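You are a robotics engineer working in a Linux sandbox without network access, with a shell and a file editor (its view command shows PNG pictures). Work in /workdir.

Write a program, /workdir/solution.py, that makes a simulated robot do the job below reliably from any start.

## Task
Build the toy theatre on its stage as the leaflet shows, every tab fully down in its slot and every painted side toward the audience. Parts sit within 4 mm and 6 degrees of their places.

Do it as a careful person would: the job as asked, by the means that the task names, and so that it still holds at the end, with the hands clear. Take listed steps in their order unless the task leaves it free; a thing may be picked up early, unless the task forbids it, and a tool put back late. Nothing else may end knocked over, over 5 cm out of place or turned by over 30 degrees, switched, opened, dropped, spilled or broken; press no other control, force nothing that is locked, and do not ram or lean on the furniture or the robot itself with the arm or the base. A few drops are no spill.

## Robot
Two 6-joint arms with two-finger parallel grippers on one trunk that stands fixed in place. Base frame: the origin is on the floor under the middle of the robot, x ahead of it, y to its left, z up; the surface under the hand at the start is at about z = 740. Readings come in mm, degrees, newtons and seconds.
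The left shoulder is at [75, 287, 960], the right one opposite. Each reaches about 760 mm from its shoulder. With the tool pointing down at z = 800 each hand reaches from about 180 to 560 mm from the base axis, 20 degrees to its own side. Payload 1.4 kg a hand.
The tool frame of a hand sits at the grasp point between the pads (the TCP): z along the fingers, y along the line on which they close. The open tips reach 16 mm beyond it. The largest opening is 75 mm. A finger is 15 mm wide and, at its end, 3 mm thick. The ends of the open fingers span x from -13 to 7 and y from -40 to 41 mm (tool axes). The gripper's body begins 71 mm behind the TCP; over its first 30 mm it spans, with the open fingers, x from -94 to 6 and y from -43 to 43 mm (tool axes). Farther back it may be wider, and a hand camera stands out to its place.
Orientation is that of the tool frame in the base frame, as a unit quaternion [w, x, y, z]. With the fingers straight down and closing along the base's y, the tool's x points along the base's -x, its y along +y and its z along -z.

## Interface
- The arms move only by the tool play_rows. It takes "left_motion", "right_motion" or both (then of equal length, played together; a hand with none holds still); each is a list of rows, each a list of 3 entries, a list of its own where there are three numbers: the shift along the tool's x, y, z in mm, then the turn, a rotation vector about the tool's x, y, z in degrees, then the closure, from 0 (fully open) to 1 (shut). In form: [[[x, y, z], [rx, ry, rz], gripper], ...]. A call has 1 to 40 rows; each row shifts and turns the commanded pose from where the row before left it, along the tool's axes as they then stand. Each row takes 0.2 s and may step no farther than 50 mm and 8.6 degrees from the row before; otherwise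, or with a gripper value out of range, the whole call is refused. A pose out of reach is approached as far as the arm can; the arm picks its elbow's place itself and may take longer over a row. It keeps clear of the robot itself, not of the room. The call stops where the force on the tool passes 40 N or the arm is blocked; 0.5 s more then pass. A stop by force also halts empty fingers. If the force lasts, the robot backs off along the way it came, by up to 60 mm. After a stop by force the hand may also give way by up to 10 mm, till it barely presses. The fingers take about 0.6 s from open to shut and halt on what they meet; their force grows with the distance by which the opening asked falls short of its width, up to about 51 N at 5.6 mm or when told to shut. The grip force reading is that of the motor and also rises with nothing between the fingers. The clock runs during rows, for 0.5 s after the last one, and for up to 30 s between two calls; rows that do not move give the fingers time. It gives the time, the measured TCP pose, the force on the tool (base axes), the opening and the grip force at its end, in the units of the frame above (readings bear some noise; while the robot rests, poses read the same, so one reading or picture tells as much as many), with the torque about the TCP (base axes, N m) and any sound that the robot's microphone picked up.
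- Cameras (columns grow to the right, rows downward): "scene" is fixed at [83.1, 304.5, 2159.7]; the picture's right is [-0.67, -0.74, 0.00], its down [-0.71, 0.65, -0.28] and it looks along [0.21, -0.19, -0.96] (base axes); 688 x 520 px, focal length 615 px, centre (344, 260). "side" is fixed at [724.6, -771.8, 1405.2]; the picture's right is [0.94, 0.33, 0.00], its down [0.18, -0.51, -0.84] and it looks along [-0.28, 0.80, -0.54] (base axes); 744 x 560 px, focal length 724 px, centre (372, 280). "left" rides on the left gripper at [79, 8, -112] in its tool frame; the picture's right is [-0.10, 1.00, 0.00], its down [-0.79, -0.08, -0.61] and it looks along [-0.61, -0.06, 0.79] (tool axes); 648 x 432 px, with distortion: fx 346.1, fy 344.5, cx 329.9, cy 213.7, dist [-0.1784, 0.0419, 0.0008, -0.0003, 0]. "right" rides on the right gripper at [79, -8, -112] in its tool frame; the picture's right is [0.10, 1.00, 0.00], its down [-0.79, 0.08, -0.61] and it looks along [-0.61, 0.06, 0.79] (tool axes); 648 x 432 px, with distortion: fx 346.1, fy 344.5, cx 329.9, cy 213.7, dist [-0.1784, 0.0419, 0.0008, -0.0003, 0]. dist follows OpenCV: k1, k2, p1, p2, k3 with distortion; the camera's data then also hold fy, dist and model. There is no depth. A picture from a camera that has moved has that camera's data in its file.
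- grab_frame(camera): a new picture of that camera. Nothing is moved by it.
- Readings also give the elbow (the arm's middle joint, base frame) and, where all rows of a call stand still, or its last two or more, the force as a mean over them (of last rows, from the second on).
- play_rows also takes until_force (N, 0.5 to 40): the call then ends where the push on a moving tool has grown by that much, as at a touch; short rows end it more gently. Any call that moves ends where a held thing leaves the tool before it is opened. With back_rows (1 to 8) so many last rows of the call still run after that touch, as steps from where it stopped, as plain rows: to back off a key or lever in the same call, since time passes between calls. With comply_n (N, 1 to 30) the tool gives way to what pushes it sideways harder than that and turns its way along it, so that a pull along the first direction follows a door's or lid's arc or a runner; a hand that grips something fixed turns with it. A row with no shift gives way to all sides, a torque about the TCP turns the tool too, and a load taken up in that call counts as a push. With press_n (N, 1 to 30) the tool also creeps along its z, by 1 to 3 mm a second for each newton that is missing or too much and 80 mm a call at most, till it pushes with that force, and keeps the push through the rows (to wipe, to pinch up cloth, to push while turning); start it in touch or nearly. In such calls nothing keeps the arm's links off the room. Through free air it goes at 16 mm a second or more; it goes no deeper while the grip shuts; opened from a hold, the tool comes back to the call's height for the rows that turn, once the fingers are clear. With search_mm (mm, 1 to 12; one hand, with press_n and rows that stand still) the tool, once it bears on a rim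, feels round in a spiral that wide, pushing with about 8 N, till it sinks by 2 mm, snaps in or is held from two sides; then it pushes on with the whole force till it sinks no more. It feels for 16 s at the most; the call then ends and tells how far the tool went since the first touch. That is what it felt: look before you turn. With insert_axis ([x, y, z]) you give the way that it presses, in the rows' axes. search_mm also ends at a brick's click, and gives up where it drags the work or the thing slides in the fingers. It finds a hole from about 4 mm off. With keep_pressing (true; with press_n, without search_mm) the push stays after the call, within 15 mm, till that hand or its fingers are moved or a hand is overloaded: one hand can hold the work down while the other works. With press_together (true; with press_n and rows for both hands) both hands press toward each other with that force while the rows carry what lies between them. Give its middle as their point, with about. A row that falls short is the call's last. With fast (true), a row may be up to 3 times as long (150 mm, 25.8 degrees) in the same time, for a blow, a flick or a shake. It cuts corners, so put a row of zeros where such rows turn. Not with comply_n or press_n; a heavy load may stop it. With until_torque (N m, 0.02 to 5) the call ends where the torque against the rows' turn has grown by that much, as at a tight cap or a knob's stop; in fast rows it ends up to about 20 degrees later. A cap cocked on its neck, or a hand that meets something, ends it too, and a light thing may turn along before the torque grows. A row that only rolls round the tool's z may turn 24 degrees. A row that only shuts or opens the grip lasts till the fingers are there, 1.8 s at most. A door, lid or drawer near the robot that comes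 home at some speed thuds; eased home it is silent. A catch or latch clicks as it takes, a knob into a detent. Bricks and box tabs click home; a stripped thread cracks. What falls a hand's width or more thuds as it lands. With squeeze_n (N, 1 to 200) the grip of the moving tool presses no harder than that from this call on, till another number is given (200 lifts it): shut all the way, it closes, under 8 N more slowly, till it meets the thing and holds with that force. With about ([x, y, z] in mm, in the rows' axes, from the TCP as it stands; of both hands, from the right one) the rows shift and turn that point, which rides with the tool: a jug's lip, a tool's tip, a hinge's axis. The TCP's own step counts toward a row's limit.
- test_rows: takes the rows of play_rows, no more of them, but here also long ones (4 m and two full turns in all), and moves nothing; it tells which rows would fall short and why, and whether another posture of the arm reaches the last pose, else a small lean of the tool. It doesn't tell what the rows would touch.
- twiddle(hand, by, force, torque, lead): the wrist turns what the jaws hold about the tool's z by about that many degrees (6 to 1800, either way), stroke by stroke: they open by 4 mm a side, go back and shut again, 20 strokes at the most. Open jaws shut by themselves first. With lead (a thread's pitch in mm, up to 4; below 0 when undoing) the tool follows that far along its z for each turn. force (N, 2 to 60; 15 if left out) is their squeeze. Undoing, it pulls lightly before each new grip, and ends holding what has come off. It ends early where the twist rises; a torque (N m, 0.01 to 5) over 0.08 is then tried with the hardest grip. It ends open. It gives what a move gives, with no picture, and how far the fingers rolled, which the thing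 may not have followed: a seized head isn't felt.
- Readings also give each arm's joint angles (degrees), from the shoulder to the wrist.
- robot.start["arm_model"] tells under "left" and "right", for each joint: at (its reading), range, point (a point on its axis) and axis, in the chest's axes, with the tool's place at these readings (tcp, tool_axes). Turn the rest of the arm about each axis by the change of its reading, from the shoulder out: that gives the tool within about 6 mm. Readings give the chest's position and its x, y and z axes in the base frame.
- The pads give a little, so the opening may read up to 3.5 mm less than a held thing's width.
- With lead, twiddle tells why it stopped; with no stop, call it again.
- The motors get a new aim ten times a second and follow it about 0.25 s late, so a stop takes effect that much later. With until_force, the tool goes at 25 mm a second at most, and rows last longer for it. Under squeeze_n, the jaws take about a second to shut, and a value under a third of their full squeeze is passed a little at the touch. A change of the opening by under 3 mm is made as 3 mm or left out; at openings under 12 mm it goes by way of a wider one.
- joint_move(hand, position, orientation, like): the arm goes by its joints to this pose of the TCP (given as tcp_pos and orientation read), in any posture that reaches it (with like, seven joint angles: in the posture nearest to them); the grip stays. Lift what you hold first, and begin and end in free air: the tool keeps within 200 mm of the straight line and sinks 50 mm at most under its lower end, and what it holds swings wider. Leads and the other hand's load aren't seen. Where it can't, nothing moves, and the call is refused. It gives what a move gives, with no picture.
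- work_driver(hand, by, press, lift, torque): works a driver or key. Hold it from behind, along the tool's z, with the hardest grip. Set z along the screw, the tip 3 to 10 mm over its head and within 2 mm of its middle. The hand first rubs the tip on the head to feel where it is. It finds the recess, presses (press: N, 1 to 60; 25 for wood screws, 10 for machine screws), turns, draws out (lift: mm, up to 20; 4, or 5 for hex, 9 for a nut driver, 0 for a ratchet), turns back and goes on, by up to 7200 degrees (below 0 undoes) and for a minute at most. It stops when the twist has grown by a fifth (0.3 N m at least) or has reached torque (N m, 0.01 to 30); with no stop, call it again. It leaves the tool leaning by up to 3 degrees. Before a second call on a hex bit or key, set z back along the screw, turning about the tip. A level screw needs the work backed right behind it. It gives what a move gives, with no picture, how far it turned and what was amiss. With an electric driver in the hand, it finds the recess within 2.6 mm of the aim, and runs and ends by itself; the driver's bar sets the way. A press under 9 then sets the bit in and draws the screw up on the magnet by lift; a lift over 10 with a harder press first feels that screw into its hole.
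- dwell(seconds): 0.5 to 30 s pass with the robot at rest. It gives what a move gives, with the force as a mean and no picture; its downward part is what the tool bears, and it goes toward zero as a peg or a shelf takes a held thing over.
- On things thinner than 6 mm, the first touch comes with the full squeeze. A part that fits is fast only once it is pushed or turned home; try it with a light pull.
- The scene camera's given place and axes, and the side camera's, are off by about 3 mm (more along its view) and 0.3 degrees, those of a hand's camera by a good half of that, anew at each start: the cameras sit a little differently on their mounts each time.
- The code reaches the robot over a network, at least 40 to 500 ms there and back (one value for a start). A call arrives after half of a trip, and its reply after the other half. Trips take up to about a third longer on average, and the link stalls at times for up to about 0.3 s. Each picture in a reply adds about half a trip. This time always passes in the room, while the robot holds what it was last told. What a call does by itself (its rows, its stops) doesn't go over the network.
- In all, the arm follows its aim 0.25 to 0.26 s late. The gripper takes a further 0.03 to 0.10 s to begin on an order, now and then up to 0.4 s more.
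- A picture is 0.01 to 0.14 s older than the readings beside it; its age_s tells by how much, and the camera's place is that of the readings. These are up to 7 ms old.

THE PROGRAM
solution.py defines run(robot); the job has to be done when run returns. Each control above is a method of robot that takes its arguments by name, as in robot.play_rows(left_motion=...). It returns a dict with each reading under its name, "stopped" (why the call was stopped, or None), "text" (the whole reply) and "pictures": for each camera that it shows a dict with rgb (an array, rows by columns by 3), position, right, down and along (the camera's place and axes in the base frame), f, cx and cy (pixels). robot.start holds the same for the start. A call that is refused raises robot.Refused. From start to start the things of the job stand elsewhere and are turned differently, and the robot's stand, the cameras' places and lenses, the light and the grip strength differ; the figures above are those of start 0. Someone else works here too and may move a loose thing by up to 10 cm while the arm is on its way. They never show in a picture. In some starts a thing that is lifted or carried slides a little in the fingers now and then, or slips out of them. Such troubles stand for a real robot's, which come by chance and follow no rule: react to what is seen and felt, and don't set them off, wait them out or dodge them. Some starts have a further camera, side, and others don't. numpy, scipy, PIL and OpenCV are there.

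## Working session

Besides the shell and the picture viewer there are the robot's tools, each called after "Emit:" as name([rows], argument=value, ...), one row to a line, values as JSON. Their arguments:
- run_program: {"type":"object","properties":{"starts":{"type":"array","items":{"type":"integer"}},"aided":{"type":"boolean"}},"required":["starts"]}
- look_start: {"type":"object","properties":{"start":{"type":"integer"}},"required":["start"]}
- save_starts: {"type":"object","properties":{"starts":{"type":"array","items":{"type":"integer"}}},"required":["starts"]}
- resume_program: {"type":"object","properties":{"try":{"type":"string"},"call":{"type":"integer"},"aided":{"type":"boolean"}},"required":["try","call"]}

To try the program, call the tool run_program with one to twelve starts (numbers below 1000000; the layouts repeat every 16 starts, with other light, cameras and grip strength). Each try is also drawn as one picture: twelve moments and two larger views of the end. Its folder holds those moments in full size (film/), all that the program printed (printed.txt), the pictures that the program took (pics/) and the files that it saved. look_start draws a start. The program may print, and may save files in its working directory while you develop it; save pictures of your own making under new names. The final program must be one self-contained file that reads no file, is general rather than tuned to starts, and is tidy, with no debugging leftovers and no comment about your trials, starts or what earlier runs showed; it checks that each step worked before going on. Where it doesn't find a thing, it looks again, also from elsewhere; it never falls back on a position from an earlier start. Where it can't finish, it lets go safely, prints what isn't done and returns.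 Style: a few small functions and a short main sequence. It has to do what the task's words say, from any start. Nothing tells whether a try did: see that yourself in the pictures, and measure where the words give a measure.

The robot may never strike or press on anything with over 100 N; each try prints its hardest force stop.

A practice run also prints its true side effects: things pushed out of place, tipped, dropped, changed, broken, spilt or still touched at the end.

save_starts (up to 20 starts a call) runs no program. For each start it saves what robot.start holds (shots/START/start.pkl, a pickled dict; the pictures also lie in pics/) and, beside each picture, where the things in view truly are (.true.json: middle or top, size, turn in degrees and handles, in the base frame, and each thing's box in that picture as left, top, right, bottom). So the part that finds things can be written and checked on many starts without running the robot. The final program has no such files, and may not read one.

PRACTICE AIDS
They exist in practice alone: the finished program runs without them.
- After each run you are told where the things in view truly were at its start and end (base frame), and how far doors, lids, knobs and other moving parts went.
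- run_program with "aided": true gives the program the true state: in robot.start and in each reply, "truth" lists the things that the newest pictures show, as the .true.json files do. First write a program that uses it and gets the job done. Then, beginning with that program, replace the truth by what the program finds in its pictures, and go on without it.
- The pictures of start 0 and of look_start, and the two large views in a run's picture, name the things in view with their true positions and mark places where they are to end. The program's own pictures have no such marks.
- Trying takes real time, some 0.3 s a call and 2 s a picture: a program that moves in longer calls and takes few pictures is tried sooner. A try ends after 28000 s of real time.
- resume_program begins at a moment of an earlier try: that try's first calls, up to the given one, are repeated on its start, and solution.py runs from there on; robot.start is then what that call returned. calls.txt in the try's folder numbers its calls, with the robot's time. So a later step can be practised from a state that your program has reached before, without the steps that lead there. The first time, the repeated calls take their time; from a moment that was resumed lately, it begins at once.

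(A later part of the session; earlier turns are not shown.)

```bash
cd /workdir; cat src/e_arm.py src/i_work.py
```

```text
# ---------------------------------------------------------------- moving an arm

FRICTION = np.array([0.25, 0.7, 0.55, 0.35, 0.35, 0.45])   # by how much each joint trails its command


class Arm:
    """One arm. Its joint angles and poses are the true ones as far as known: readings plus offsets."""

    def __init__(self, robot, name, side):
        self.robot, self.name, self.side = robot, name, side
        self.limits = np.array(robot.start["arm_model"][name]["range"], float)[JOINTS]
        self.offsets, self.trim, self.way, self.eye = np.zeros(6), np.zeros(6), np.zeros(6), None
        self.read(robot.start)
        self.command, self.asked, self.aim, self.landings, self.stance = self.reading, self.opening, None, 0, None
        self.eye = inv(self.reading) @ camera_pose(robot.start["pictures"][name])

    def read(self, reply):
        """Takes the joint angles from a reply, refined by the tool's position, which is given more finely."""
        q = np.array(reply[self.name + "_joint angles"])[JOINTS]
        at = links(q, self.side)[-1][:3, 3]
        J = np.array([links(q + 0.1 * step, self.side)[-1][:3, 3] - at for step in np.eye(6)]).T / 0.1
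        self.motors = q + np.linalg.pinv(J, 0.02) @ (reply[self.name + "_tcp_pos"] - at)
        self.opening = reply[self.name + "_grip_width"]
        self.adjust(self.offsets, self.eye)

    def adjust(self, offsets, eye):
        self.offsets, self.eye = offsets, eye
        self.q = self.motors + offsets
        self.pose, self.reading = links(self.q, self.side)[-1], links(self.motors, self.side)[-1]

    def spheres(self):
        return arm_spheres(self.q, self.side, self.opening)

    def solve(self, T, spare=2.0):
        """Joint angles for a tool pose, or None if it isn't within reach with so much to spare."""
        q, slack = joints(T, self.side)
        room = np.minimum(q - self.offsets - self.limits[:, 0], self.limits[:, 1] - q + self.offsets).min()
        return q if slack > spare and room > 2 + spare / 3 and slack < 390 else None

    def need(self, T):
        q = self.solve(T, 0.5)
        if q is None:
            raise Trouble("a place is out of reach")
        return q

    def above(self, T, height):
        """The tool pose so far above this one, or as far as the arm reaches."""
        return next((raised(T, h) for h in np.arange(height, 0, -2) if self.solve(raised(T, h), 0.5) is not None), T)

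    def send(self, steps, end):
        """Plays steps that lead the command to this end; returns why the arm stopped early, if it did."""
        rows = [[step[:3].tolist(), step[3:].tolist(), float(np.clip(1 - self.asked / OPENING, 0, 1))] for step in steps]
        for first in range(0, len(rows), 40):
            reply = self.robot.play_rows(**{self.name + "_motion": rows[first:first + 40]})
            self.read(reply)
            reason = reply["stopped"] or next((key for key in reply if "out of reach" in key), None)
            if reason:
                self.command = self.reading
                if "other arm" in str(reply.get(reason)):
                    raise Trouble("the other arm is in the way")
                return reason
        self.command = end

    def play(self, commands):
        """Commands these joint angles, one to a row."""
        steps, T = [], self.command
        for q in commands:
            goal = links(np.clip(q - self.offsets, self.limits[:, 0] + 0.5, self.limits[:, 1] - 0.5), self.side)[-1]
            move = twist(inv(T) @ goal)
            for left in range(int(max(norm(move[:3]) / 48, norm(move[3:]) / 8.3)) + 1, 0, -1):
                steps.append(twist(inv(T) @ goal) / left)
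                T = T @ pose(steps[-1][:3], steps[-1][3:])
        return self.send(steps, T)

    def follow(self, path):
        """Runs along joint angles, commanding each joint ahead by its friction."""
        commands, previous = [], self.q
        for q in path:
            self.way = np.clip(self.way + (q - previous) / 0.15, -1, 1)
            commands.append(q + self.way * FRICTION)
            previous = q
        return self.play(commands)

    def catch_up(self):
        """The robot's command slowly drifts from the one kept here; the joints' lag after a free move tells how."""
        lag = twist(inv(self.command) @ links(self.motors + self.way * FRICTION, self.side)[-1])
        self.command = self.command @ pose(lag[:3] / 4, lag[3:] / 12)

    def relax(self):
        """Stops pressing, so that the hand does not jump when it lets go."""
        self.way = np.zeros(6)
        self.play([self.q] * 2)

    def line(self, start, end, step):
        """Joint angles along a straight line between tool poses."""
        move = twist(inv(start) @ end)
        count = int(max(norm(move[:3]), 4 * norm(move[3:])) / step) + 1
        return [self.need(start @ pose(move[:3] * i / count, move[3:] * i / count)) for i in range(1, count + 1)]

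    def glide(self, T, step=8):
        return self.follow(self.line(self.pose, T, step))

    def settle(self, T):
        """Comes down on a pose with every joint sliding, so that friction leaves an error that can be learnt."""
        q, above = self.need(T), self.need(self.above(T, 10))
        again = self.aim is not None and norm(self.aim[0][:3, 3] - T[:3, 3]) < 25
        self.landings = self.landings + 1 if again else 0
        self.trim = self.trim if again else self.trim / 2
        self.way = self.aim[1] if again else np.where(np.abs(q - above) > 0.05, np.sign(q - above), 1)
        lead = FRICTION + self.trim
        self.play([above + self.way * (self.trim - FRICTION - 0.5)] * 3 + [
            above + (q - above) * t + self.way * (lead - max(0, 0.5 - 0.8 * t)) for t in (0.25, 0.5, 0.75, 1)])
        self.trim = np.clip(self.trim - self.way * (self.q - q) / min(1.2 + self.landings, 3.5), -3.5, 3.5)
        self.aim = T, self.way, np.where(np.abs(q - above) > 0.3, FRICTION + self.trim, lead)

    def sink(self, depth):
        """Goes on down from where the arm last settled."""
        T, way, lead = self.aim
        self.aim = raised(T, -depth), way, lead
        return self.play([q + way * lead for q in self.line(T, self.aim[0], 3.5)])

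    def rub(self, radius):
        """Goes round in a small circle, pressing down lightly."""
        centre = raised(self.aim[0], max(0, self.pose[2, 3] - self.aim[0][2, 3] - 5))
        circle = [pose((radius * np.cos(a), radius * np.sin(a), 0)) @ centre for a in np.arange(11) * np.pi / 4]
        self.follow([self.need(T) for T in circle + [centre]])

    def shove(self, T, distance):
        """Goes along x from a pose against a steady load, leading each joint by as much as it has lagged."""
        lead = np.zeros(6)
        for x in [*np.linspace(0, distance, int(abs(distance) / 4) + 2), *[distance] * 5]:
            q = self.need(pose((x, 0, 0)) @ T)
            if self.play([q + lead]):
                break
            lead = np.clip(lead + 0.7 * (q - self.q), -9, 9)
        self.glide(pose((-6 * np.sign(distance), 0, 0)) @ self.pose, 3)

    def grip(self, opening):
        self.asked = opening
        if self.send(np.zeros((3, 6)), self.command):
            self.send(np.zeros((3, 6)), self.command)


# ---------------------------------------------------------------- taking and setting parts

IN_HAND, IN_SLOT, ON_PEGS = (1.5, 0.4, 1.5, 0.3, 1.5, 0.4), (1, 1, 1.5, 1, 1, 1), (0.7, 0.7, 1.5, 0.7, 0.02, 0.4)
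HAND_SEARCHES = [pose_grid((9, 0, 9, 0, 10, 0), (1, 1, 1, 1, 1, 1)), pose_grid((21, 0, 21, 0, 30, 0), (1.5, 1, 1.5, 1, 1, 1))]
SLOT_SEARCHES = [pose_grid((1, 1, 0, 0, 4, 0), (0.5, 1, 1, 1, 0.25, 1)), raised(pose_grid((0, 3, 6, 20, 3, 0), (1, 1, 1, 1, 0.5, 1)), 6)]
PEG_SEARCHES = [raised(pose_grid((2, 2, 6, 3, 0, 0), (1, 1, 1, 0.5, 1, 1)), 5)]
NUDGES = [(0, 0), (0, 0), (1.2, 0), (-1.2, 0), (0, 1.2), (0, -1.2), (2.2, 0), (-2.2, 0)]


def approach(cell, part, stance):
    """Puts the open fingers on both sides of a part, after a look from just off it."""
    arm = stance.arm
    for _ in range(3):
        believed = part.pose
        cell.travel(arm, believed @ stance.exit, stance.opening)
        cell.locate(cell.view(arm), part.base)
        if norm(((part.pose - believed) @ stance.grip)[:3, 3]) < 9:
            arm.glide(raised(part.pose @ stance.grip, 12))
            return arm.settle(part.pose @ stance.grip)
    raise Trouble("the hand does not come to lie over it")


def leave(stance):
    """Opens the fingers and slides them off a part."""
    stance.arm.relax()
    stance.arm.grip(stance.opening)
    stance.arm.glide(stance.arm.pose @ inv(stance.grip) @ stance.exit, 6)


def grasp(cell, part, stances):
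    arm, pinch = stances[0].arm, stances[1].grip @ PINCH
    approach(cell, part, stances[0])
    arm.grip(0)
    if not gripped(arm, part):
        leave(stances[0])
        raise Trouble("the fingers have missed it")
    x, _, z, _, turn, _ = twist(inv(arm.pose @ PINCH) @ part.pose @ pinch)
    part.put(arm, PINCH @ pose((x, 0, z), (0, turn, 0)) @ inv(pinch), pinch)
    arm.stance = stances[1]


def pick(cell, part, stances):
    """Takes a part up, or over from the other hand."""
    arm, giver = stances[0].arm, part.parent
    grasp(cell, part, stances)
    if isinstance(giver, Arm):
        leave(giver.stance)
        cell.withdraw(giver)
    else:
        arm.glide(raised(arm.pose, TAB + 12), 4)
    check_hold(arm, part)


def gripped(arm, part):
    return 0.4 * part.thickness < arm.opening < part.thickness + 2


def check_hold(arm, part):
    if not gripped(arm, part):
        raise Trouble("it has left the fingers")


def measure(views, part):
    """Finds how a part sits in its slot, or the beam on its pegs."""
    find(views, part, *((ON_PEGS, PEG_SEARCHES) if part.name == "beam" else (IN_SLOT, SLOT_SEARCHES)), 12)
    part.unseen = False


def looks(cell, part):
    """Measures a standing part with each hand's camera in turn, from a new post, and gives the views."""
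    for arm in cell.arms.values():
        with contextlib.suppress(Trouble):
            cell.withdraw(arm)
            post_watcher(cell, arm, part, part.base)
            view = cell.view(arm)
            if cell.anchor(view, part.base):
                measure([view], part)
                yield view


def look_again(cell, part):
    if not any(looks(cell, part)):
        raise Trouble(f"the {part.name} is not seen in its slot")


def both_views(cell, arm, holder):
    """A picture from each hand; the first places the holder's board, and the board places the second."""
    own, other = cell.view(arm), cell.view(cell.arms[-arm.side])
    views = [view for view, place in ((own, cell.locate), (other, cell.anchor)) if place(view, holder.base)]
    if holder.parent:
        measure(views, holder)
    return views


def watch(cell, arm, part, holder):
    """Measures a held part, which can only have slid in the plane of the pads, and the holder under it."""
    check_hold(arm, part)
    views = both_views(cell, arm, holder)
    x, _, z, _, turn, _ = twist(inv(PINCH) @ part.place @ part.pivot)
    part.place = PINCH @ pose((x, 0, z), (0, turn, 0)) @ inv(part.pivot)
    find(views, part, IN_HAND, HAND_SEARCHES, 12, 0.9)
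    slide = twist(inv(part.pivot) @ arm.stance.grip @ part.place @ part.pivot)
    if max(norm(slide[:3]) / 2, abs(slide[4])) > 7 and not fits(cell, part, holder.pose @ part.seat[1]):
        raise Trouble("it has slid too far in the fingers")


def tab_error(part, seat):
    """How far the ends of the part's tab lie beside where they belong, and how high the part is above its seat."""
    ends = np.array([(0, part.tab[1] / 2, -TAB), (0, -part.tab[1] / 2, -TAB)])
    off = apply(inv(seat) @ part.pose, ends) - ends
    return np.abs(off[:, :2]).max(), off[:, 2].max()


def insert(cell, arm, part, holder, slot):
    """Lines a held part up over its slot and lowers it; where it stays on the rim, tries again a little aside."""
    def seat():
        return holder.pose @ slot @ pose((*nudge, 0))

    def tool(height):
        return raised(seat(), part.depth + height) @ inv(part.place)

    nudge = 0, 0
    cell.travel(arm, arm.above(tool(4), 18))
    post_watcher(cell, cell.arms[-arm.side], part, holder.base)
    arm.settle(arm.above(tool(4), 8))
    watch(cell, arm, part, holder)
    for nudge in NUDGES:
        for allowed in (0.8, 0.9, 1.0, 1.2):
            for _ in range(5):
                arm.settle(tool(4))
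                if tab_error(part, seat())[0] < allowed - 0.1:
                    break
            watch(cell, arm, part, holder)
            miss, height = tab_error(part, seat())
            if miss < allowed:
                break
        arm.sink(height - part.depth + 8)
        for radius in (1.5, 2.5):
            if tab_error(part, seat())[1] > part.depth - 5.5:
                arm.rub(radius)
        if tab_error(part, seat())[1] < part.depth - 2.5:
            arm.sink(part.depth - 3)
        height = tab_error(part, seat())[1]
        if height < 3.2:
            return
        arm.glide(arm.above(arm.pose, part.depth + 10 - height), 4)
    raise Trouble("it does not go into its place")


def release(cell, arm, part, holder, slot):
    """Lets go of a part and measures how it sits; a bad finding is left to a second look."""
    part.put(holder, slot)
    part.unseen = True
    leave(arm.stance)
    with contextlib.suppress(Trouble):
        measure(both_views(cell, arm, holder), part)
    if not sits(part, holder, slot):
        part.place, part.unseen = slot, True


def sits(part, holder, slot):
    off = np.abs(twist(inv(slot) @ part.place))
    return part.parent is holder and not part.unseen and off[:3].max() < 3 and off[3:].max() < 4.5


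def seated(kit, part):
    return sits(part, *kit.goal(part))


def first_fit(cell, part, seats):
    return next((seat for seat in seats if fits(cell, part, seat[0].pose @ seat[1])), part.seat)


def cocked(part):
    """Whether a card's tab is in the right slot, though not fully down."""
    return part.tab[0] == CARD and part.parent is part.goal[0] and norm((part.place - part.goal[1])[:3, 3]) < 7


def press_home(cell, part):
    """Turns a cocked card upright, or as far that way as the hand has room, and presses it down."""
    holder, slot = part.seat = part.goal
    _, aside, height, tilt, _, _ = twist(inv(slot) @ part.place)
    part.place = slot @ pose((0, aside, height), (tilt, 0, 0))
    holds = part.holds + [part.holds[0] @ pose((0, 0, 8), (turn, 0, 0)) for turn in (0, 5)]
    for share in (0, 0.3, 0.6):
        end = slot @ pose((0, aside * share, 0), (tilt * share, 0, 0))
        stances = best_grip(cell, part, part.pose, holder.pose @ end, holds)[1]
        if stances:
            break
    else:
        raise Trouble("no grip reaches it")
    grasp(cell, part, stances)
    arm = part.parent
    post_watcher(cell, cell.arms[-arm.side], part, holder.base)
    arm.glide(raised(holder.pose @ end, height) @ inv(part.place), 2)
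    arm.glide(raised(arm.pose, -tab_error(part, holder.pose @ slot)[1] - 4), 2)


def carry(cell, part):
    """Brings a part into its goal, or into a free slot on the way there."""
    if isinstance(part.parent, Arm) and part.seat:
        part.seat = first_fit(cell, part, [cell.kit.goal(part), *free_slots(cell.kit, part)])
    else:
        cost, part.seat, stances = next_move(cell, part)
        if cost == np.inf:
            raise Trouble("no grip reaches both its place and its goal")
        pick(cell, part, stances)
    insert(cell, part.parent, part, *part.seat)


def set_part(cell, part):
    """Works on a part till it is seen to sit in its goal."""
    for _ in range(5):
        if part.unseen:
            look_again(cell, part)
        if seated(cell.kit, part):
            return
        if cocked(part):
            press_home(cell, part)
        else:
            carry(cell, part)
        release(cell, part.parent, part, *part.seat)
    raise Trouble("it does not sit fully down")
```

```bash
cd /workdir; cat src/j_move.py src/k_main.py
```

```text
# ---------------------------------------------------------------- the beam

def lay_down(cell, arm, part, spot):
    cell.travel(arm, raised(spot, 25) @ inv(part.place))
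    arm.settle(raised(spot, 6) @ inv(part.place))
    arm.sink(12)
    check_hold(arm, part)
    cell.kit.lay_beam(spot)
    leave(arm.stance)


def resting_places(cell, beam):
    """Free places for the beam, each with a cost: across a rack, or else before the stage; best with its pattern to the front."""
    middles = [(0, rack.place @ pose((0, 12 * side, 0))) for side, rack in cell.kit.racks.items()]
    middles.append((40, cell.kit.stage.place @ pose((BEAM_X, 0, 0))))
    spots = [(cost, cell.kit.lying(middle @ turn_z(turn))) for cost, middle in middles for turn in (0, 180)]
    return [(cost - 10 * spot[0, 0], spot) for cost, spot in spots if cell.gap(dots(beam, raised(spot, 20)), beam) > 10]


def park_beam(cell, beam):
    """Lays the beam in another place."""
    least, best = np.inf, None
    for extra, spot in resting_places(cell, beam):
        cost, stances = best_grip(cell, beam, beam.pose, spot)
        if cost + extra < least and norm(((spot - beam.pose) @ beam.middle)[:3, 3]) > 20:
            least, best = cost + extra, (stances, spot)
    if best is None:
        raise Trouble("the beam cannot be laid elsewhere")
    pick(cell, beam, best[0])
    lay_down(cell, beam.parent, beam, best[1])


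@contextlib.contextmanager
def imagined(things):
    """Lets these things be moved in thought only."""
    before = [(each, dict(vars(each))) for each in things]
    try:
        yield
    finally:
        for each, values in before:
            vars(each).update(values)


def taking_over(cell, part, T, stance):
    """What it would cost the other hand to take a part to its goal from the hand that holds it at this pose."""
    arm, (holder, slot) = stance.arm, cell.kit.goal(part)
    with imagined([arm, part]):
        arm.pose, arm.q, arm.opening = T @ stance.grip, arm.need(T @ stance.grip), part.thickness
        part.put(arm, inv(stance.grip))
        return best_grip(cell, part, part.pose, holder.pose @ slot)[0]


def offer_beam(cell, beam):
    """Takes up the beam that isn't upright, off its middle, and holds it out with its top toward the other hand."""
    least, best = np.inf, None
    for side, tilt, turn, x, y in itertools.product((1, -1), (45, 80), (90, -90), (340, 400), (75, -75)):
        meeting = pose((x, 0, 1030)) @ turn_x(-side * tilt) @ turn_z(turn) @ pose(turn=twist(beam.pose)[3:]) @ inv(beam.middle)
        if meeting[2, 2] > -0.3 and side * meeting[1, 2] < -0.5:
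            holds = [hold @ pose((0, y, 0)) for hold in beam.holds[::3]]
            cost, stances = best_grip(cell, beam, beam.pose, meeting, holds, [cell.arms[side]])
            cost += taking_over(cell, beam, meeting, stances[1]) if stances else 0
            if cost < least:
                least, best = cost, (stances, meeting)
    if best is None:
        raise Trouble("the beam cannot be passed from hand to hand")
    pick(cell, beam, best[0])
    cell.travel(beam.parent, best[1] @ inv(beam.place))


def faces_away(cell, beam):
    """Whether the beam on the columns is seen from the front, and shows no swags there."""
    seen = False
    for view in looks(cell, beam):
        if swags(view, beam.pose) > 0.4:
            return False
        seen = True
    return seen


def set_beam(cell, beam):
    if beam.parent is None:
        overview(cell)
        inspect_beam(cell)
        beam.seat = None
        if beam.place[2, 2] < 0.5:
            offer_beam(cell, beam)
        elif next_move(cell, beam)[0] == np.inf:
            park_beam(cell, beam)
    set_part(cell, beam)
    if faces_away(cell, beam):
        beam.place = beam.place @ turn_z(180)
        raise Trouble("its pattern faces away")


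# ---------------------------------------------------------------- bringing far boards within reach

NEAR = {"stage": 432, "left rack": 398, "right rack": 420}   # x of a board's middle at which all its slots are in reach
EASY, FARTHEST = 26, 120   # the cost of a move that needs no pull; the longest pull that leaves a board on the mat
LEEWAY = 36   # the stage may stay this much nearer; pushing it back shakes what stands on it


def reach_cost(cell, needed, places):
    """What the hardest of these parts would cost in its turn, were some boards at these x, or a little farther."""
    worst = EASY
    for margin in (6, 0):
        with imagined(cell.kit.things):
            for thing, x in places.items():
                thing.place = pose((min(x - thing.place[0, 3], 0) + margin, 0, 0)) @ thing.place
            for part in map(cell.kit.parts.get, CARDS):
                if part in needed and worst < np.inf:
                    worst = max(worst, next_move(cell, part)[0])
                part.put(*part.goal)
    return worst


def wanted_x(cell, thing, needed):
    """The x to which a board has to come for the needed parts to be in easy reach."""
    stage, now, near = cell.kit.stage, thing.place[0, 3], NEAR[thing.name]
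    if now < near + 32 and reach_cost(cell, needed, {thing: now}) == EASY:
        return now
    start = cell.pulled.get(thing, thing.place)[0, 3]
    options = [near, near - 15, near - 30]
    if thing is stage and start - LEEWAY < near + 24:
        options.insert(0, start - LEEWAY)
    return min((min(max(x, start - FARTHEST), now) for x in options),
               key=lambda x: reach_cost(cell, needed, {stage: NEAR["stage"], thing: x}))


def beam_in_way(kit, thing, distance):
    """Whether a pull would bring a board against the lying beam, or leave no room for a finger between it and the stage."""
    points = dots(kit.beam, kit.beam.place)
    swept = min(thing.distance(points + (ahead, 0, 0, 0)) for ahead in np.linspace(0, distance, 12))
    return swept < (25 if thing is kit.stage else 6) and points[:, 2].min() < MAT_TOP + 8


def pull(cell, handle, distance):
    """Pulls a board nearer, with a finger behind a part that stands in it."""
    thing, pulled, handle.place = handle.parent, pose((-distance, 0, 0)), levelled(handle.place, 0)
    holds = [pose((0, aside - handle.place[1, 3], 16)) for aside in (0, 12, -12)]
    options = (best_grip(cell, handle, handle.pose, pulled @ handle.pose, each)[1] for each in (holds[:1], holds[1:]))
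    stances = next(filter(None, options), None)
    if stances is None:
        raise Trouble(f"the {thing.name} cannot be pulled")
    cell.pulled.setdefault(thing, thing.place)
    cell.withdraw(cell.arms[-stances[0].arm.side])
    approach(cell, handle, stances[0])
    stances[0].arm.shove(handle.pose @ stances[0].grip, -distance - (stances[0].opening - CARD) / 2)
    thing.place = pulled @ thing.place
    leave(stances[1])


def pull_near(cell, handle, *needed):
    """Pulls the board in which the handle stands till the needed parts are within reach."""
    thing = handle.parent
    free_hands(cell)
    for _ in range(6):
        distance = thing.place[0, 3] - wanted_x(cell, thing, needed)
        if distance < 8:
            return
        if beam_in_way(cell.kit, thing, distance):
            park_beam(cell, cell.kit.beam)
        else:
            pull(cell, handle, distance)
            overview(cell)
    raise Trouble(f"the {thing.name} does not come within reach")


def push_back(cell, thing):
    """Pushes a pulled board back toward where it stood, with shut fingertips on its front, beside its middle to steer it."""
    def tool():
        aside = 4 * twist(inv(cell.pulled[thing]) @ thing.place)[5]
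        front = thing.place @ pose((thing.low[0] - 12, np.clip(aside, -40, 40), -7))
        return front @ turn_y(-pitch) @ turn_z(roll) @ DOWN @ pose((1, 0, -16))

    def has_room(T):
        q = arm.solve(T, 8)
        return q is not None and cell.gap(arm_spheres(q, arm.side, 0), None) > 4

    arm, short = cell.arms[1 if thing.place[1, 3] > 0 else -1], (LEEWAY - 8) * (thing is cell.kit.stage)
    for _ in range(5):
        distance = min(cell.pulled[thing][0, 3] - thing.place[0, 3] - short, 50)
        if distance < 13:
            return
        for pitch, roll in itertools.product((20, 10, 30, 0, 40), (90, -90)):
            if has_room(tool()) and has_room(raised(tool(), 30)) and arm.solve(pose((distance + 12, 0, 0)) @ tool()) is not None:
                break
        else:
            break
        cell.withdraw(cell.arms[-arm.side])
        cell.travel(arm, raised(tool(), 30), 0)
        cell.locate(cell.view(arm), thing)
        arm.settle(tool())
        arm.shove(tool(), distance + 9)
        thing.place = pose((distance, 0, 0)) @ thing.place
        arm.glide(pose((-10, 0, 30)) @ arm.pose)
        cell.locate(cell.view(arm), thing)
    raise Trouble(f"the {thing.name} is not back in its place")


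# ---------------------------------------------------------------- looking the work over

def front_view(cell, arm):
    """A picture of the whole stage, from in front and from the arm's own side."""
    def worth(view):
        return np.mean([min(1, len(view.edges(part)) / 60) for part in standing(cell.kit)]) * 0.8

    cell.withdraw(arm)
    target = apply(cell.kit.stage.pose, (0, 0, 45))
    take_post(cell, arm, viewpoints(cell, arm, target, (250, 300, 360), (0, 20, 40), (35, 50), (0, 35, -35)), worth)
    view = cell.view(arm)
    return view if cell.anchor(view, cell.kit.stage) else None


def standing(kit):
    return [part for part in kit.parts.values() if part.parent is kit.stage and part is not kit.beam]


def jolted(views, part):
    """Whether the views show a part riding high or cocked in its slot."""
    before = part.place
    with contextlib.suppress(Trouble):
        measure(views, part)
    _, _, height, tilt, _, _ = twist(inv(part.goal[1]) @ part.place)
    part.place = before
    return height > 6 or abs(tilt) > 4.5


def review(cell):
    """Sets again whatever has been jolted out of its seat on the stage, if it can be reached."""
    views = [view for view in (front_view(cell, arm) for arm in cell.arms.values()) if view]
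    for part in standing(cell.kit):
        part.unseen = jolted(views, part) or not seated(cell.kit, part)
        attempt(cell, set_part, part)


def open_up(cell, crest, beam):
    """Takes the crest and the beam off again, so that a hand gets at what stands behind them."""
    if crest.parent is beam:
        moves = [(*best_grip(cell, crest, crest.pose, holder.pose @ slot), (holder, slot))
                 for holder, slot in free_slots(cell.kit, crest)]
        cost, stances, crest.seat = min(moves, key=lambda move: move[0])
        if cost == np.inf:
            raise Trouble("no grip reaches it")
        pick(cell, crest, stances)
    free_hands(cell)
    if beam.parent is cell.kit.stage:
        park_beam(cell, beam)


def overhang(view, part):
    """How far the top of a tall card, a bright line in the scene picture, lies behind its place."""
    offsets = np.arange(-15, 15.1, 0.5)
    points = apply(part.pose, [[(x, y, part.high[2]) for x in offsets] for y in range(int(part.low[1]), int(part.high[1]))])
    profile = view.colours(points).min(0).mean(0)
    return offsets[6:-6][(2 * profile[6:-6] - profile[:-12] - profile[12:]).argmax()]


def stand_up(cell, part, aside):
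    """Stands a leaning card upright, between fingers that stop short of gripping it."""
    stances = best_grip(cell, part, part.pose, part.pose)[1]
    if stances is None:
        raise Trouble("no grip reaches it")
    arm = stances[0].arm
    approach(cell, part, stances[0])
    T = part.pose @ pose((aside, 0, 0)) @ stances[0].grip
    for _ in range(6):
        arm.settle(T)
        if abs(arm.pose[0, 3] - T[0, 3]) < 0.4:
            break
    arm.grip(part.thickness + 1.5)
    leave(stances[0])


def straighten(cell, part):
    """Sees to it that a tall card does not lean as far as its slot allows."""
    part.put(*part.goal)
    aside = 0
    for _ in range(4):
        behind = overhang(overview(cell), part)
        if abs(behind) < 5.5:
            return
        aside -= 0.8 * np.sign(behind)
        stand_up(cell, part, aside)
    raise Trouble("it leans in its slot")


# ---------------------------------------------------------------- the job

STEPS = [(pull_near, "crest", "left curtain", "right curtain"), (pull_near, "wave", "backdrop"), (set_part, "bridge"),
         (set_part, "gondola"), (set_part, "wave"), (pull_near, "wave", "backdrop"), (set_part, "harlequin"),
         (set_part, "lady"), (set_part, "clown"), (set_part, "doctor"), (set_part, "pink house"),
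         (set_part, "orange house"), (set_part, "backdrop"), (set_part, "left curtain"), (set_part, "right curtain"),
         (set_part, "left column"), (set_part, "right column"), (review,), (set_beam, "beam"), (set_part, "crest")]


def put_away(cell, arm, part):
    """Sets a held part into a free slot, or the beam on a rack."""
    if part is cell.kit.beam:
        for _, spot in resting_places(cell, part):
            if fits(cell, part, spot):
                return lay_down(cell, arm, part, spot)
    else:
        part.seat = first_fit(cell, part, free_slots(cell.kit, part))
        insert(cell, arm, part, *part.seat)
        release(cell, arm, part, *part.seat)


def free_hands(cell):
    """Puts away what the hands hold; failing that, lets go of it just over whatever is below."""
    for arm in cell.arms.values():
        if cell.held(arm):
            with contextlib.suppress(Trouble):
                put_away(cell, arm, cell.held(arm))
        part = cell.held(arm)
        if part:
            way = (arm.solve(raised(arm.pose, -depth)) for depth in range(0, 300, 4))
            arm.follow(list(itertools.takewhile(lambda q: q is not None and cell.clearance(arm, q, arm.opening) > 2, way)))
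            part.put(None, part.pose)
            arm.grip(part.thickness + 12)


def note_loss(kit, part):
    """A part that has left the fingers is sought in the nearest slot, the beam also wherever it may lie."""
    def distance(seat):
        return norm((seat[0].pose @ seat[1] - part.pose)[:3, 3])

    seat = min([kit.goal(part), *free_slots(kit, part)], key=distance)
    if part is kit.beam and distance(seat) > 30:
        kit.lay_beam(kit.lying(kit.stage.place @ pose((BEAM_X, 0, 0))))
    else:
        part.put(*seat)
        part.unseen = True


def recover(cell):
    """Feels what the hands still hold, takes the free ones away and finds the kit again."""
    for arm in cell.arms.values():
        part = cell.held(arm)
        if part:
            arm.grip(0)
            if not gripped(arm, part):
                note_loss(cell.kit, part)
    with contextlib.suppress(Trouble):
        overview(cell)


def attempt(cell, step, *things):
    """Does a step, in four tries at the most; tells whether it worked."""
    for again in range(4):
        try:
            if again:
                recover(cell)
            step(cell, *things)
            return True
        except (Trouble, ValueError, cell.robot.Refused) as trouble:
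            print(f"{step.__name__} {things[0].name if things else ''}: {trouble}")
    return False


def build(cell, steps):
    for step, *names in steps:
        if not attempt(cell, step, *map(cell.kit.parts.get, names)) and step not in (pull_near, review):
            return False
    return True


def finish(cell):
    """Looks the whole theatre over for the last time, and tells whether it is as it should be."""
    def all_seated():
        return all(seated(cell.kit, part) for part in cell.kit.parts.values() if part.name not in ("beam", "crest"))

    attempt(cell, review)
    whole = all_seated() or build(cell, [(open_up, "crest", "beam"), *STEPS[-3:]]) and all_seated()
    return whole and attempt(cell, straighten, cell.kit.parts["backdrop"])


def run(robot):
    cell = Cell(robot)
    built = attempt(cell, survey) and build(cell, STEPS)
    attempt(cell, free_hands)
    for thing in sorted(cell.pulled, key=cell.kit.boards.index):
        attempt(cell, push_back, thing)
    built = built and finish(cell)
    attempt(cell, free_hands)
    attempt(cell, overview)
    undone = [name for name, part in cell.kit.parts.items() if not seated(cell.kit, part)]
    print("The theatre is built." if built else "Not in place: " + ", ".join(undone or ["backdrop"]))
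```

```bash
cd /workdir; cat src/b_world.py src/h_plan.py
```

```text
# ---------------------------------------------------------------- the kit
# Frames of the kit: x away from the audience, y to its left, z up. A board's origin is the middle of
# its top; a part's origin is the middle of the line where its tab begins.

STAGE_TOP, RACK_TOP, MAT_TOP, TABLE_TOP = 771.0, 766.0, 749.0, 740.0
TAB, PEG, CARD, MOUTH = 12.0, 9.0, 3.0, 2.5
COLUMN_TOP, BEAM, SWAG = 126.0, (22.0, 264.0, 24.0), 24
BEAM_X = -153   # where the beam usually lies, from the stage's middle
FIELD = 170   # half the size of a card's distance map
ATTITUDES = [turn_y(roll) @ turn_z(facing) for roll in (0, 90, 180, 270) for facing in (0, 180)]   # of a lying beam


def mirrored(outline):
    return [(-y, z) for y, z in outline[::-1]]


def symmetric(half):
    return half + mirrored([point for point in half if point[0]])


HOUSE = [(28, 0), (28, 103), (30, 103), (21, 113), (-12, 113), (-12.5, 118), (-10, 125), (-22, 125), (-20, 118),
         (-21, 113), (-30, 103), (-28, 103), (-28, 0)]
CURTAIN = [(17.5, 0), (17.5, 124), (-27.1, 124), (-24.8, 111), (-20.8, 97), (-14.8, 82), (-6.8, 66), (1.7, 48),
           (-17.5, 0)]
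# name: outline (y, z) above the tab, tab length, rack, place in the rack, place on the stage, points to pinch
CARDS = {
    "bridge": (symmetric([(50, 0), (50, 35.5), (10, 53.5), (10, 65), (0, 70.3)]), 60, 1, (0, 50), (58, 0),
               [(0, 50), (25, 32), (-25, 32), (38, 22), (-38, 22)]),
    "wave": (symmetric([(57, 0)] + [(y, 18 + 4 * abs(np.sin(y * np.pi / 16))) for y in (57, *range(52, -1, -4))]), 70, 1,
             (-110, 42), (2, 0), [(y, 16) for y in (8, -8, 24, -24, 40, -40)]),
    "gondola": ([(36, 0), (36, 10.5), (42, 15), (46, 23), (50, 38), (46, 28), (40, 22), (30, 19.3), (13.5, 18.3),
                 (13.5, 34), (-10, 34), (-10, 18.3), (-28, 20), (-36, 24), (-41, 31), (-43.5, 42), (-51, 42), (-51, 29),
                 (-47, 22), (-42, 14), (-36, 10.3), (-36, 0)], 50, 1, (-55, -52), (30, 0), [(2, 23), (2, 28)]),
    "harlequin": (symmetric([(14.3, 0), (14.3, 4), (8.4, 4), (8.4, 23), (14.7, 34.5), (8.6, 43), (8.5, 45.5), (5.3, 47),
                             (5.7, 54), (10.5, 54.3), (11.7, 61.5), (0, 59.7)]), 18, -1, (-55, -28), (-26, 54),
                  [(0, 44), (0, 36)]),
    "lady": (symmetric([(14.3, 0), (13.6, 12), (12, 19), (9, 25), (14.6, 33.7), (8.4, 43), (8.3, 45), (5.3, 47),
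                        (5.8, 52.5), (7, 57), (5, 61.5), (0, 63)]), 18, -1, (-55, -84), (-26, 18), [(0, 44), (0, 36)]),
    "clown": (symmetric([(14.3, 0), (14.3, 4), (9, 4), (9, 23), (10.3, 24), (10.5, 27.5), (14.7, 34.5), (9.3, 42),
                         (9, 45.5), (5.5, 47.5), (6.3, 54), (0, 69)]), 18, -1, (-55, 84), (-26, -18),
              [(0, 44), (0, 36)]),
    "doctor": (symmetric([(14.3, 0), (14.3, 4), (13, 4), (8.6, 45), (5.5, 47), (5.8, 54), (11.7, 54), (11.7, 57.5),
                          (6.3, 57.5), (6.3, 63.7)]), 18, -1, (-55, 28), (-26, -54), [(0, 44), (0, 36)]),
    "orange house": (HOUSE, 36, 1, (55, -70), (58, 84), [(0, 100), (14, 96), (-14, 96), (14, 75), (-14, 75)]),
    "pink house": (mirrored(HOUSE), 36, 1, (55, 20), (58, -84), [(0, 100), (14, 96), (-14, 96), (14, 75), (-14, 75)]),
    "backdrop": (symmetric([(108, 0), (108, 138)]), 120, 1, (110, 0), (86, 0),
                 [(y, 118) for y in range(-90, 91, 15)] + [(92, 90), (-92, 90)]),
    "left curtain": (CURTAIN, 24, -1, (110, 75), (-54, 96.6), [(-4, 108), (2, 90)]),
    "right curtain": (mirrored(CURTAIN), 24, -1, (110, -15), (-54, -96.6), [(4, 108), (-2, 90)]),
    "crest": (symmetric([(25, 0), (25, 5), (29, 9), (35.2, 16), (35.2, 38), (27, 35.5), (17, 34), (15, 45), (11, 44),
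                         (5, 36), (3, 44), (0, 48)]), 36, -1, (-110, 0), (0, 0), [(0, 27), (18, 23), (-18, 23)]),
}
# name: place in the right rack, place on the stage
COLUMNS = {"left column": ((55, -45), (-82, 116)), "right column": ((55, -92), (-82, -116))}


def prism(base, lift, smooth):
    """Faces (corners, group) of a polygon drawn out along its normal; smooth sides form one group."""
    base = np.array(base, float)
    top = base + lift
    sides = [(np.array([base[i - 1], base[i], top[i], top[i - 1]]), 2 if smooth else 2 + i) for i in range(len(base))]
    return [(base[::-1], 0), (top, 1)] + sides


def rectangle(x, y, length, width, z=0.0):
    return np.array([(x + i * length / 2, y + j * width / 2, z) for i, j in ((1, -1), (1, 1), (-1, 1), (-1, -1))])


def board(length, width, height):
    return prism(rectangle(0, 0, length, width, -height), (0, 0, height), False)


class Body:
    """A rigid thing, placed in the base frame or on its parent (a board or an arm)."""
    SLOT = 9

    def __init__(self, name, faces, place, spacing=4):
        self.name, self.place, self.parent, self.first, self.pivot, self.spacing = name, place, None, place, pose(), spacing
        self.faces, self.samples, self.slots, self.field = [], np.zeros((0, 10)), [], None
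        self.add(faces)
        corners = np.vstack([face[0] for face in faces])
        self.low, self.high = corners.min(0), corners.max(0)
        self.middle, self.seat, self.unseen = pose((self.low + self.high) / 2), None, False

    def add(self, faces, spacing=None):
        """Keeps the faces, and samples of their edges: point, direction, inward direction, group."""
        for corners, group in faces:
            following = np.roll(corners, -1, 0)
            normal = unit(np.cross(corners, following).sum(0))
            self.faces.append((corners, normal, group))
            for a, b in zip(corners, following):
                count, along = int(norm(b - a) / (spacing or self.spacing) + 0.2), unit(b - a)
                rows = [np.r_[a + (b - a) * (i + 0.5) / count, along, np.cross(normal, along), group] for i in range(count)]
                self.samples = np.vstack([self.samples] + rows)

    def cut(self, x, y, thickness, length):
        self.add([(rectangle(x, y, thickness + MOUTH, length + MOUTH, self.high[2] + 0.05), self.SLOT)])
        self.slots.append((pose((x, y, self.high[2])), thickness, length))

    @property
    def pose(self):
        return self.place if self.parent is None else self.parent.pose @ self.place

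    @property
    def base(self):
        """The board under the thing, or else the thing itself."""
        return self.parent.base if isinstance(self.parent, Body) else self

    def put(self, parent, place, pivot=np.eye(4)):
        """The pivot is the frame, in the thing's own, about which it may shift and turn in its new place."""
        self.parent, self.place, self.pivot = parent, place, pivot

    def distance(self, spheres):
        """How far the nearest of these spheres (x, y, z, radius in the base frame) is from the thing."""
        local = apply(inv(self.pose), spheres[:, :3])
        gap = np.abs(local - self.middle[:3, 3]) - (self.high - self.low) / 2
        distance = norm(np.maximum(gap, 0), axis=1) + np.minimum(gap.max(1), 0)
        if self.field is not None:
            y, z = np.clip(np.rint(local[:, 1:] + FIELD), 0, 2 * FIELD - 1).astype(int).T
            distance = np.maximum(distance, np.hypot(np.maximum(gap[:, 0], 0), self.field[z, y]))
        return (distance - spheres[:, 3]).min()


def dots(thing, T):
    """Some points on a thing's edges when it has this pose, as spheres."""
    points = apply(T, thing.samples[::len(thing.samples) // 80 + 1, :3])
    return np.c_[points, np.zeros(len(points))]


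def make_card(name, outline, tab, pinches):
    bare = symmetric([(-tab / 2, 0), (-tab / 2, 2.5 - TAB), (2.5 - tab / 2, -TAB)])
    outline = outline + bare
    card = Body(name, prism([(-CARD / 2, y, z) for y, z in outline], (CARD, 0, 0), True), pose(), 2 if tab < 20 else 3)
    card.add([(np.array([(-CARD / 2 - 0.05, y, z) for y, z in bare[::-1]]), 3)], 1.5)
    outside = cv2.fillPoly(np.ones((2 * FIELD, 2 * FIELD), np.uint8), [np.rint(np.array(outline) + FIELD).astype(np.int32)], 0)
    card.field = cv2.distanceTransform(outside, cv2.DIST_L2, 5)
    card.thickness, card.tab, card.depth = CARD, (CARD, tab), TAB
    card.holds = [pose((0, y, z)) for y, z in pinches]
    return card


def make_column(name):
    ring = np.array([(np.cos(a), np.sin(a), 0) for a in np.arange(16) * np.pi / 8])
    faces = []
    for radius, z, height in ((4, -TAB + 2, TAB - 2), (10.7, 0, 5), (9.1, 5, 115), (10.7, 120, 6), (3.5, COLUMN_TOP, PEG)):
        faces += [(corners, 2) for corners, _ in prism(ring * radius + (0, 0, z), (0, 0, height), True)]
    column = Body(name, faces, pose())
    column.thickness, column.tab, column.depth = 21, (8, 8), TAB
    column.holds = [pose((0, 0, 105), (0, 0, facing)) for facing in range(0, 180, 30)]
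    return column


def make_beam():
    """The beam has its origin in the middle of its underside, and its pattern on the face toward -x."""
    width, length, height = BEAM
    faces = [(corners, 2) for corners, _ in prism(rectangle(0, 0, width, length), (0, 0, height), True)]
    beam = Body("beam", faces, pose())
    beam.add(faces[2::2], 2)
    beam.add([(apply(turn_y(-90), rectangle(height / 2, 0, height - 4.2, length - 4.2, width / 2 + 0.05)), Body.SLOT)])
    beam.cut(0, 0, CARD, CARDS["crest"][1])
    for y in (116, -116):
        beam.cut(0, y, 6.6, 6.6)
    beam.thickness, beam.tab, beam.depth = height, (width, 232), PEG
    beam.holds = [beam.middle @ turn_y(side) @ pose((0, y, 5)) for side in (0, 90, 180, 270) for y in (0, 30, -30)]
    return beam


STAND = [Body("shelf", board(235, 830, 40), pose((55, 0, 897))), Body("mast", board(90, 90, 700), pose((-30, 0, 1600)))]


class Kit:
    """Where all the things of the job are believed to be."""

    def __init__(self):
        self.stage = Body("stage", board(200, 270, 18.6), pose())
        self.stage.add([(rectangle(44.9, 0, 110.2, 270, 0.02), 8)])
        bordered = (self.stage.samples[:, 0] < -99.9) & (self.stage.samples[:, 9] != 1)
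        self.stage.samples = self.stage.samples[~bordered]
        self.racks = {1: Body("left rack", board(256, 224, 16.6), pose()), -1: Body("right rack", board(256, 224, 16.6), pose())}
        self.boards, self.beam = [self.stage, *self.racks.values()], make_beam()
        self.parts = {"beam": self.beam}
        for name, (outline, tab, side, stock, goal, pinches) in CARDS.items():
            self.stock(make_card(name, outline, tab, pinches), self.racks[side], stock, goal)
        for name, (stock, goal) in COLUMNS.items():
            self.stock(make_column(name), self.racks[-1], stock, goal)
        self.things = self.boards + list(self.parts.values())
        self.lay_out(pose((450, 0, STAGE_TOP)))

    def stock(self, part, rack, stock, goal):
        self.parts[part.name] = part
        part.put(rack, pose((*stock, 0)))
        rack.cut(*stock, *part.tab)
        if part.name != "crest":
            self.stage.cut(*goal, *part.tab)
        holder = self.beam if part.name == "crest" else self.stage
        part.goal = holder, holder.slots[0 if holder is self.beam else -1][0]

    def goal(self, part):
        """The holder and the place on it where a part belongs; the beam's follows the columns' pegs."""
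        if part is not self.beam:
            return part.goal
        left, right = [apply(self.parts[name].place, (0, 0, COLUMN_TOP / 2)) for name in COLUMNS]
        turn = np.degrees(np.arctan2(right[0] - left[0], left[1] - right[1]))
        return self.stage, pose((*(left + right)[:2] / 2, COLUMN_TOP), (0, 0, turn))

    def lying(self, middle):
        """The beam's pose when laid along the y axis of this level pose, on the face that is now undermost."""
        tops = [thing.place[2, 3] for thing in self.boards + [self.mat]
                if thing.distance(np.r_[middle[:2, 3], thing.place[2, 3], 0][None]) < (18 if thing is self.mat else 1)]
        attitude = max(ATTITUDES, key=lambda A: (A * self.beam.pose)[:3, :3].sum())
        return levelled(middle, max(tops + [TABLE_TOP]) + BEAM[2] / 2) @ attitude @ inv(self.beam.middle)

    def lay_beam(self, T):
        self.beam.put(None, T, inv(T) @ pose((T @ self.beam.middle)[:3, 3]))
        self.beam.first = T

    def lay_out(self, stage_pose):
        """Places the stage, and the racks and the beam where they usually lie beside it."""
        self.stage.place, self.beam.place = stage_pose, stage_pose @ pose((BEAM_X, 0, MAT_TOP - STAGE_TOP))
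        for side, rack in self.racks.items():
            rack.place = stage_pose @ pose((-25, 282 * side, RACK_TOP - STAGE_TOP))
        for thing in self.boards + [self.beam]:
            thing.first = thing.place
        self.mat = Body("mat", board(300, 780, 9), stage_pose @ pose((-29, 0, MAT_TOP - STAGE_TOP)), 400)
        table = Body("table", board(1000, 1600, 40), stage_pose @ pose((270, 0, TABLE_TOP - STAGE_TOP)), 400)
        leaflet = Body("leaflet", board(40, 900, 280), stage_pose @ pose((170, 0, -40), (0, 25, 0)) @ pose((0, 0, 320)))
        self.room = [self.mat, table, leaflet, *STAND]


# ---------------------------------------------------------------- choosing grips and viewpoints

PINCH = pose((-1, 0, 5))   # the middle of the pads, in the tool's frame


def outlook(cell, arm, T):
    """How many edge samples of the nearest board the hand's own camera has in its picture."""
    thing = min(cell.kit.boards, key=lambda thing: norm(thing.pose[:3, 3] - T[:3, 3]))
    x, y, z = apply(inv(T @ arm.eye) @ thing.pose, thing.samples[thing.samples[:, 2] > -0.1, :3]).T
    return ((np.abs(x) < z) & (y > -0.62 * z) & (y < 0.2 * z)).sum()


def exits(part, G):
    """Tool poses in the part's frame, nearest first, to which the open hand can slide off it from this grip."""
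    fingers, found = hand_spheres(0), []
    for angle in (0, 30, -30, 60, -60):
        way = apply(turn_y(angle), (0, 0, -1))
        away = (G @ pose(way * distance) for distance in range(20, 151, 10))
        found += itertools.islice((E for E in away if part.distance(moved(part.pose @ E, fingers)) > 13), 1)
    return sorted(found, key=lambda E: norm((E - G)[:3, 3]) - 0.5 * (part.pose @ E)[2, 3])


class Stance:
    """How well (cost) a hand fits at a part in some place, how wide it may open there, and where it comes and goes."""

    def __init__(self, cell, arm, part, place, G):
        def room(q):
            spheres = arm_spheres(q, arm.side, self.opening)
            return min(cell.gap(spheres, part), between(spheres, part.parent.spheres()) - 8 if offered else np.inf)

        self.arm, self.grip, self.cost, T = arm, G, np.inf, place @ G
        offered = isinstance(part.parent, Arm) and np.allclose(place, part.pose)
        postures = [arm.solve(T, 8), arm.solve(raised(T, 15), 5), arm.solve(raised(T, 36), 1)]
        if any(q is None or fold_room(q, arm.side) < 10 for q in postures):
            return
        for extra in (26, 18, 12, 7):
            self.opening = part.thickness + extra
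            gap = min(map(room, postures))
            if gap > 1.5 + extra / 10:
                break
        else:
            return
        for self.exit in exits(part, G):
            way = [arm.solve(place @ E, 3) for E in (self.exit, (self.exit + G) / 2)]
            if all(q is not None and room(q) > min(gap, 5) for q in way):
                slack, seen = joints(raised(T, 20), arm.side)[1], outlook(cell, arm, raised(T, 20))
                self.cost = 40 / extra + 8 / min(gap, 8) + 100 / slack + 300 / (seen + 20) + norm((self.exit - G)[:3, 3]) / 50
                return


def grips(part, holds):
    """Tool poses in the part's frame that take it by its faces at these holds, each with a cost."""
    found = []
    for hold, facing, tilt in itertools.product(holds, (90, -90), range(-80, 81, 10)):
        G = hold @ turn_x(tilt) @ turn_z(facing) @ DOWN @ inv(PINCH)
        if part.distance(moved(part.pose @ G, HAND_BODY)) > 8:
            found.append((G, (tilt / 35) ** 2 + abs(hold[1, 3]) / 25))
    return sorted(found, key=lambda grip: grip[1])


def lean(part):
    """How a hand leans, in the part's frame, to get past the robot's shelf; the closing fingers then tip the part."""
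    pinch = pose((part.pose @ part.middle)[:3, 3] + (0, 0, 5))
    angle = 0 if part.parent else np.clip(0.65 * (232 - pinch[0, 3]), 0, 25)
    return inv(part.pose) @ raised(pinch, angle / 3.3) @ turn_y(angle) @ inv(pinch) @ part.pose


def best_grip(cell, part, start, end, holds=None, arms=None):
    """The least cost at which one hand takes a part from one pose to another, and its stances at both."""
    least, best, tip = np.inf, None, lean(part) if np.allclose(start, part.pose) else pose()
    arms = arms or [arm for arm in cell.arms.values() if arm is not part.parent]
    for (G, cost), arm in itertools.product(grips(part, holds or part.holds), arms):
        if cost < least - 9 and all(arm.solve(T @ G, 8) is not None for T in (start @ tip, end)):
            stances = Stance(cell, arm, part, start, tip @ G), Stance(cell, arm, part, end, G)
            cost += sum(stance.cost for stance in stances) - arm.side * (end @ G)[1, 0]
            if cost < least:
                least, best = cost, stances
    return least, best


def free_slots(kit, part):
    for holder in kit.boards:
        for slot, thickness, length in holder.slots:
            taken = any(thing.parent is holder and norm(thing.place[:2, 3] - slot[:2, 3]) < 10 for thing in kit.things)
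            if thickness == part.tab[0] and length >= part.tab[1] and not taken:
                yield holder, slot


def fits(cell, part, place):
    """Whether the hand that holds a part, just as it holds it, has room to set it down at this pose."""
    stance = Stance(cell, part.parent, part, place, inv(part.place))
    if stance.cost < np.inf:
        part.parent.stance = stance
    return stance.cost < np.inf


def next_move(cell, part):
    """Cost, seat and stances for taking a part to its goal, or to a free slot from which another grip can go on."""
    seat = cell.kit.goal(part)
    goal = seat[0].pose @ seat[1]
    cost, stances = best_grip(cell, part, part.pose, goal)
    best = cost, seat, stances
    for holder, slot in free_slots(cell.kit, part) if cost > 21 else ():
        cost, stances = best_grip(cell, part, part.pose, holder.pose @ slot)
        if cost < best[0] - 9:
            cost += best_grip(cell, part, holder.pose @ slot, goal)[0] + 8 * (holder is not cell.kit.stage)
            best = min(best, (cost, (holder, slot), stances), key=lambda move: move[0])
    return best


def viewpoints(cell, arm, target, distances, azimuths, elevations, rolls):
    """Free tool poses from which an arm's camera looks at a point; azimuths go from the front to the arm's side."""
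    for distance, azimuth, elevation in itertools.product(distances, azimuths, elevations):
        turn = turn_z(cell.random.normal(-azimuth * arm.side, 4)) @ turn_y(cell.random.normal(elevation, 2))
        way = apply(turn, (-distance, 0, 0))
        for roll in rolls:
            T = eye_pose(target + way, target, roll * arm.side) @ inv(arm.eye)
            q = arm.solve(T, 10)
            if q is not None and cell.clearance(arm, q, arm.opening) > 25 and cell.apart(arm, cell.bulk(arm, q, arm.opening)) > 70:
                yield T
                break


def take_post(cell, arm, posts, worth):
    """Takes a hand to the one of these poses whose view is worth most, unless its present view will do; tells the worth."""
    def rating(q):
        view.pose = links(q, arm.side)[-1] @ arm.eye
        view.spheres = np.vstack([arm_spheres(q, arm.side, arm.opening), cell.arms[-arm.side].spheres()])
        return worth(view)

    view = View(cell.robot.start["pictures"][arm.name], pose(), cell.kit.things + STAND, None)
    if rating(arm.q) < 0.8:
        ranked = sorted(posts, key=lambda T: np.abs(arm.need(T) - arm.q).sum() / 3000 - rating(arm.need(T)))
        path = next(filter(None, (cell.route(arm, T, arm.opening) for T in ranked[:6])), None)
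        if path:
            cell.go(arm, path)
    return rating(arm.q)


def post_watcher(cell, watcher, part, base):
    """Takes the idle hand to where its camera sees the held part and the board under it."""
    def worth(view):
        own, ground = view.edges(part), view.edges(base)
        upright, low = np.abs(own[:, 5]) > 0.5, own[:, 2] < part.low[2] + 45
        way = apply(inv(part.pose), view.pose[:3, 3])
        seen = min((upright & low).sum() * part.spacing / 48, (~upright).sum() * part.spacing / 60, ground[:, 10].sum() / 120, 1)
        return seen * min(1, 270 / norm(way)) * min(1, 1.4 * abs(unit(way)[0]))

    target = apply(part.pose, (0, 0, 5 + part.high[2] / 4))
    take_post(cell, watcher, viewpoints(cell, watcher, target, (210, 270, 340, 420), (-40, -15, 10, 30, 50, 65, 85),
                                        (15, 30, 45), (0, 35, -35)), worth)
```

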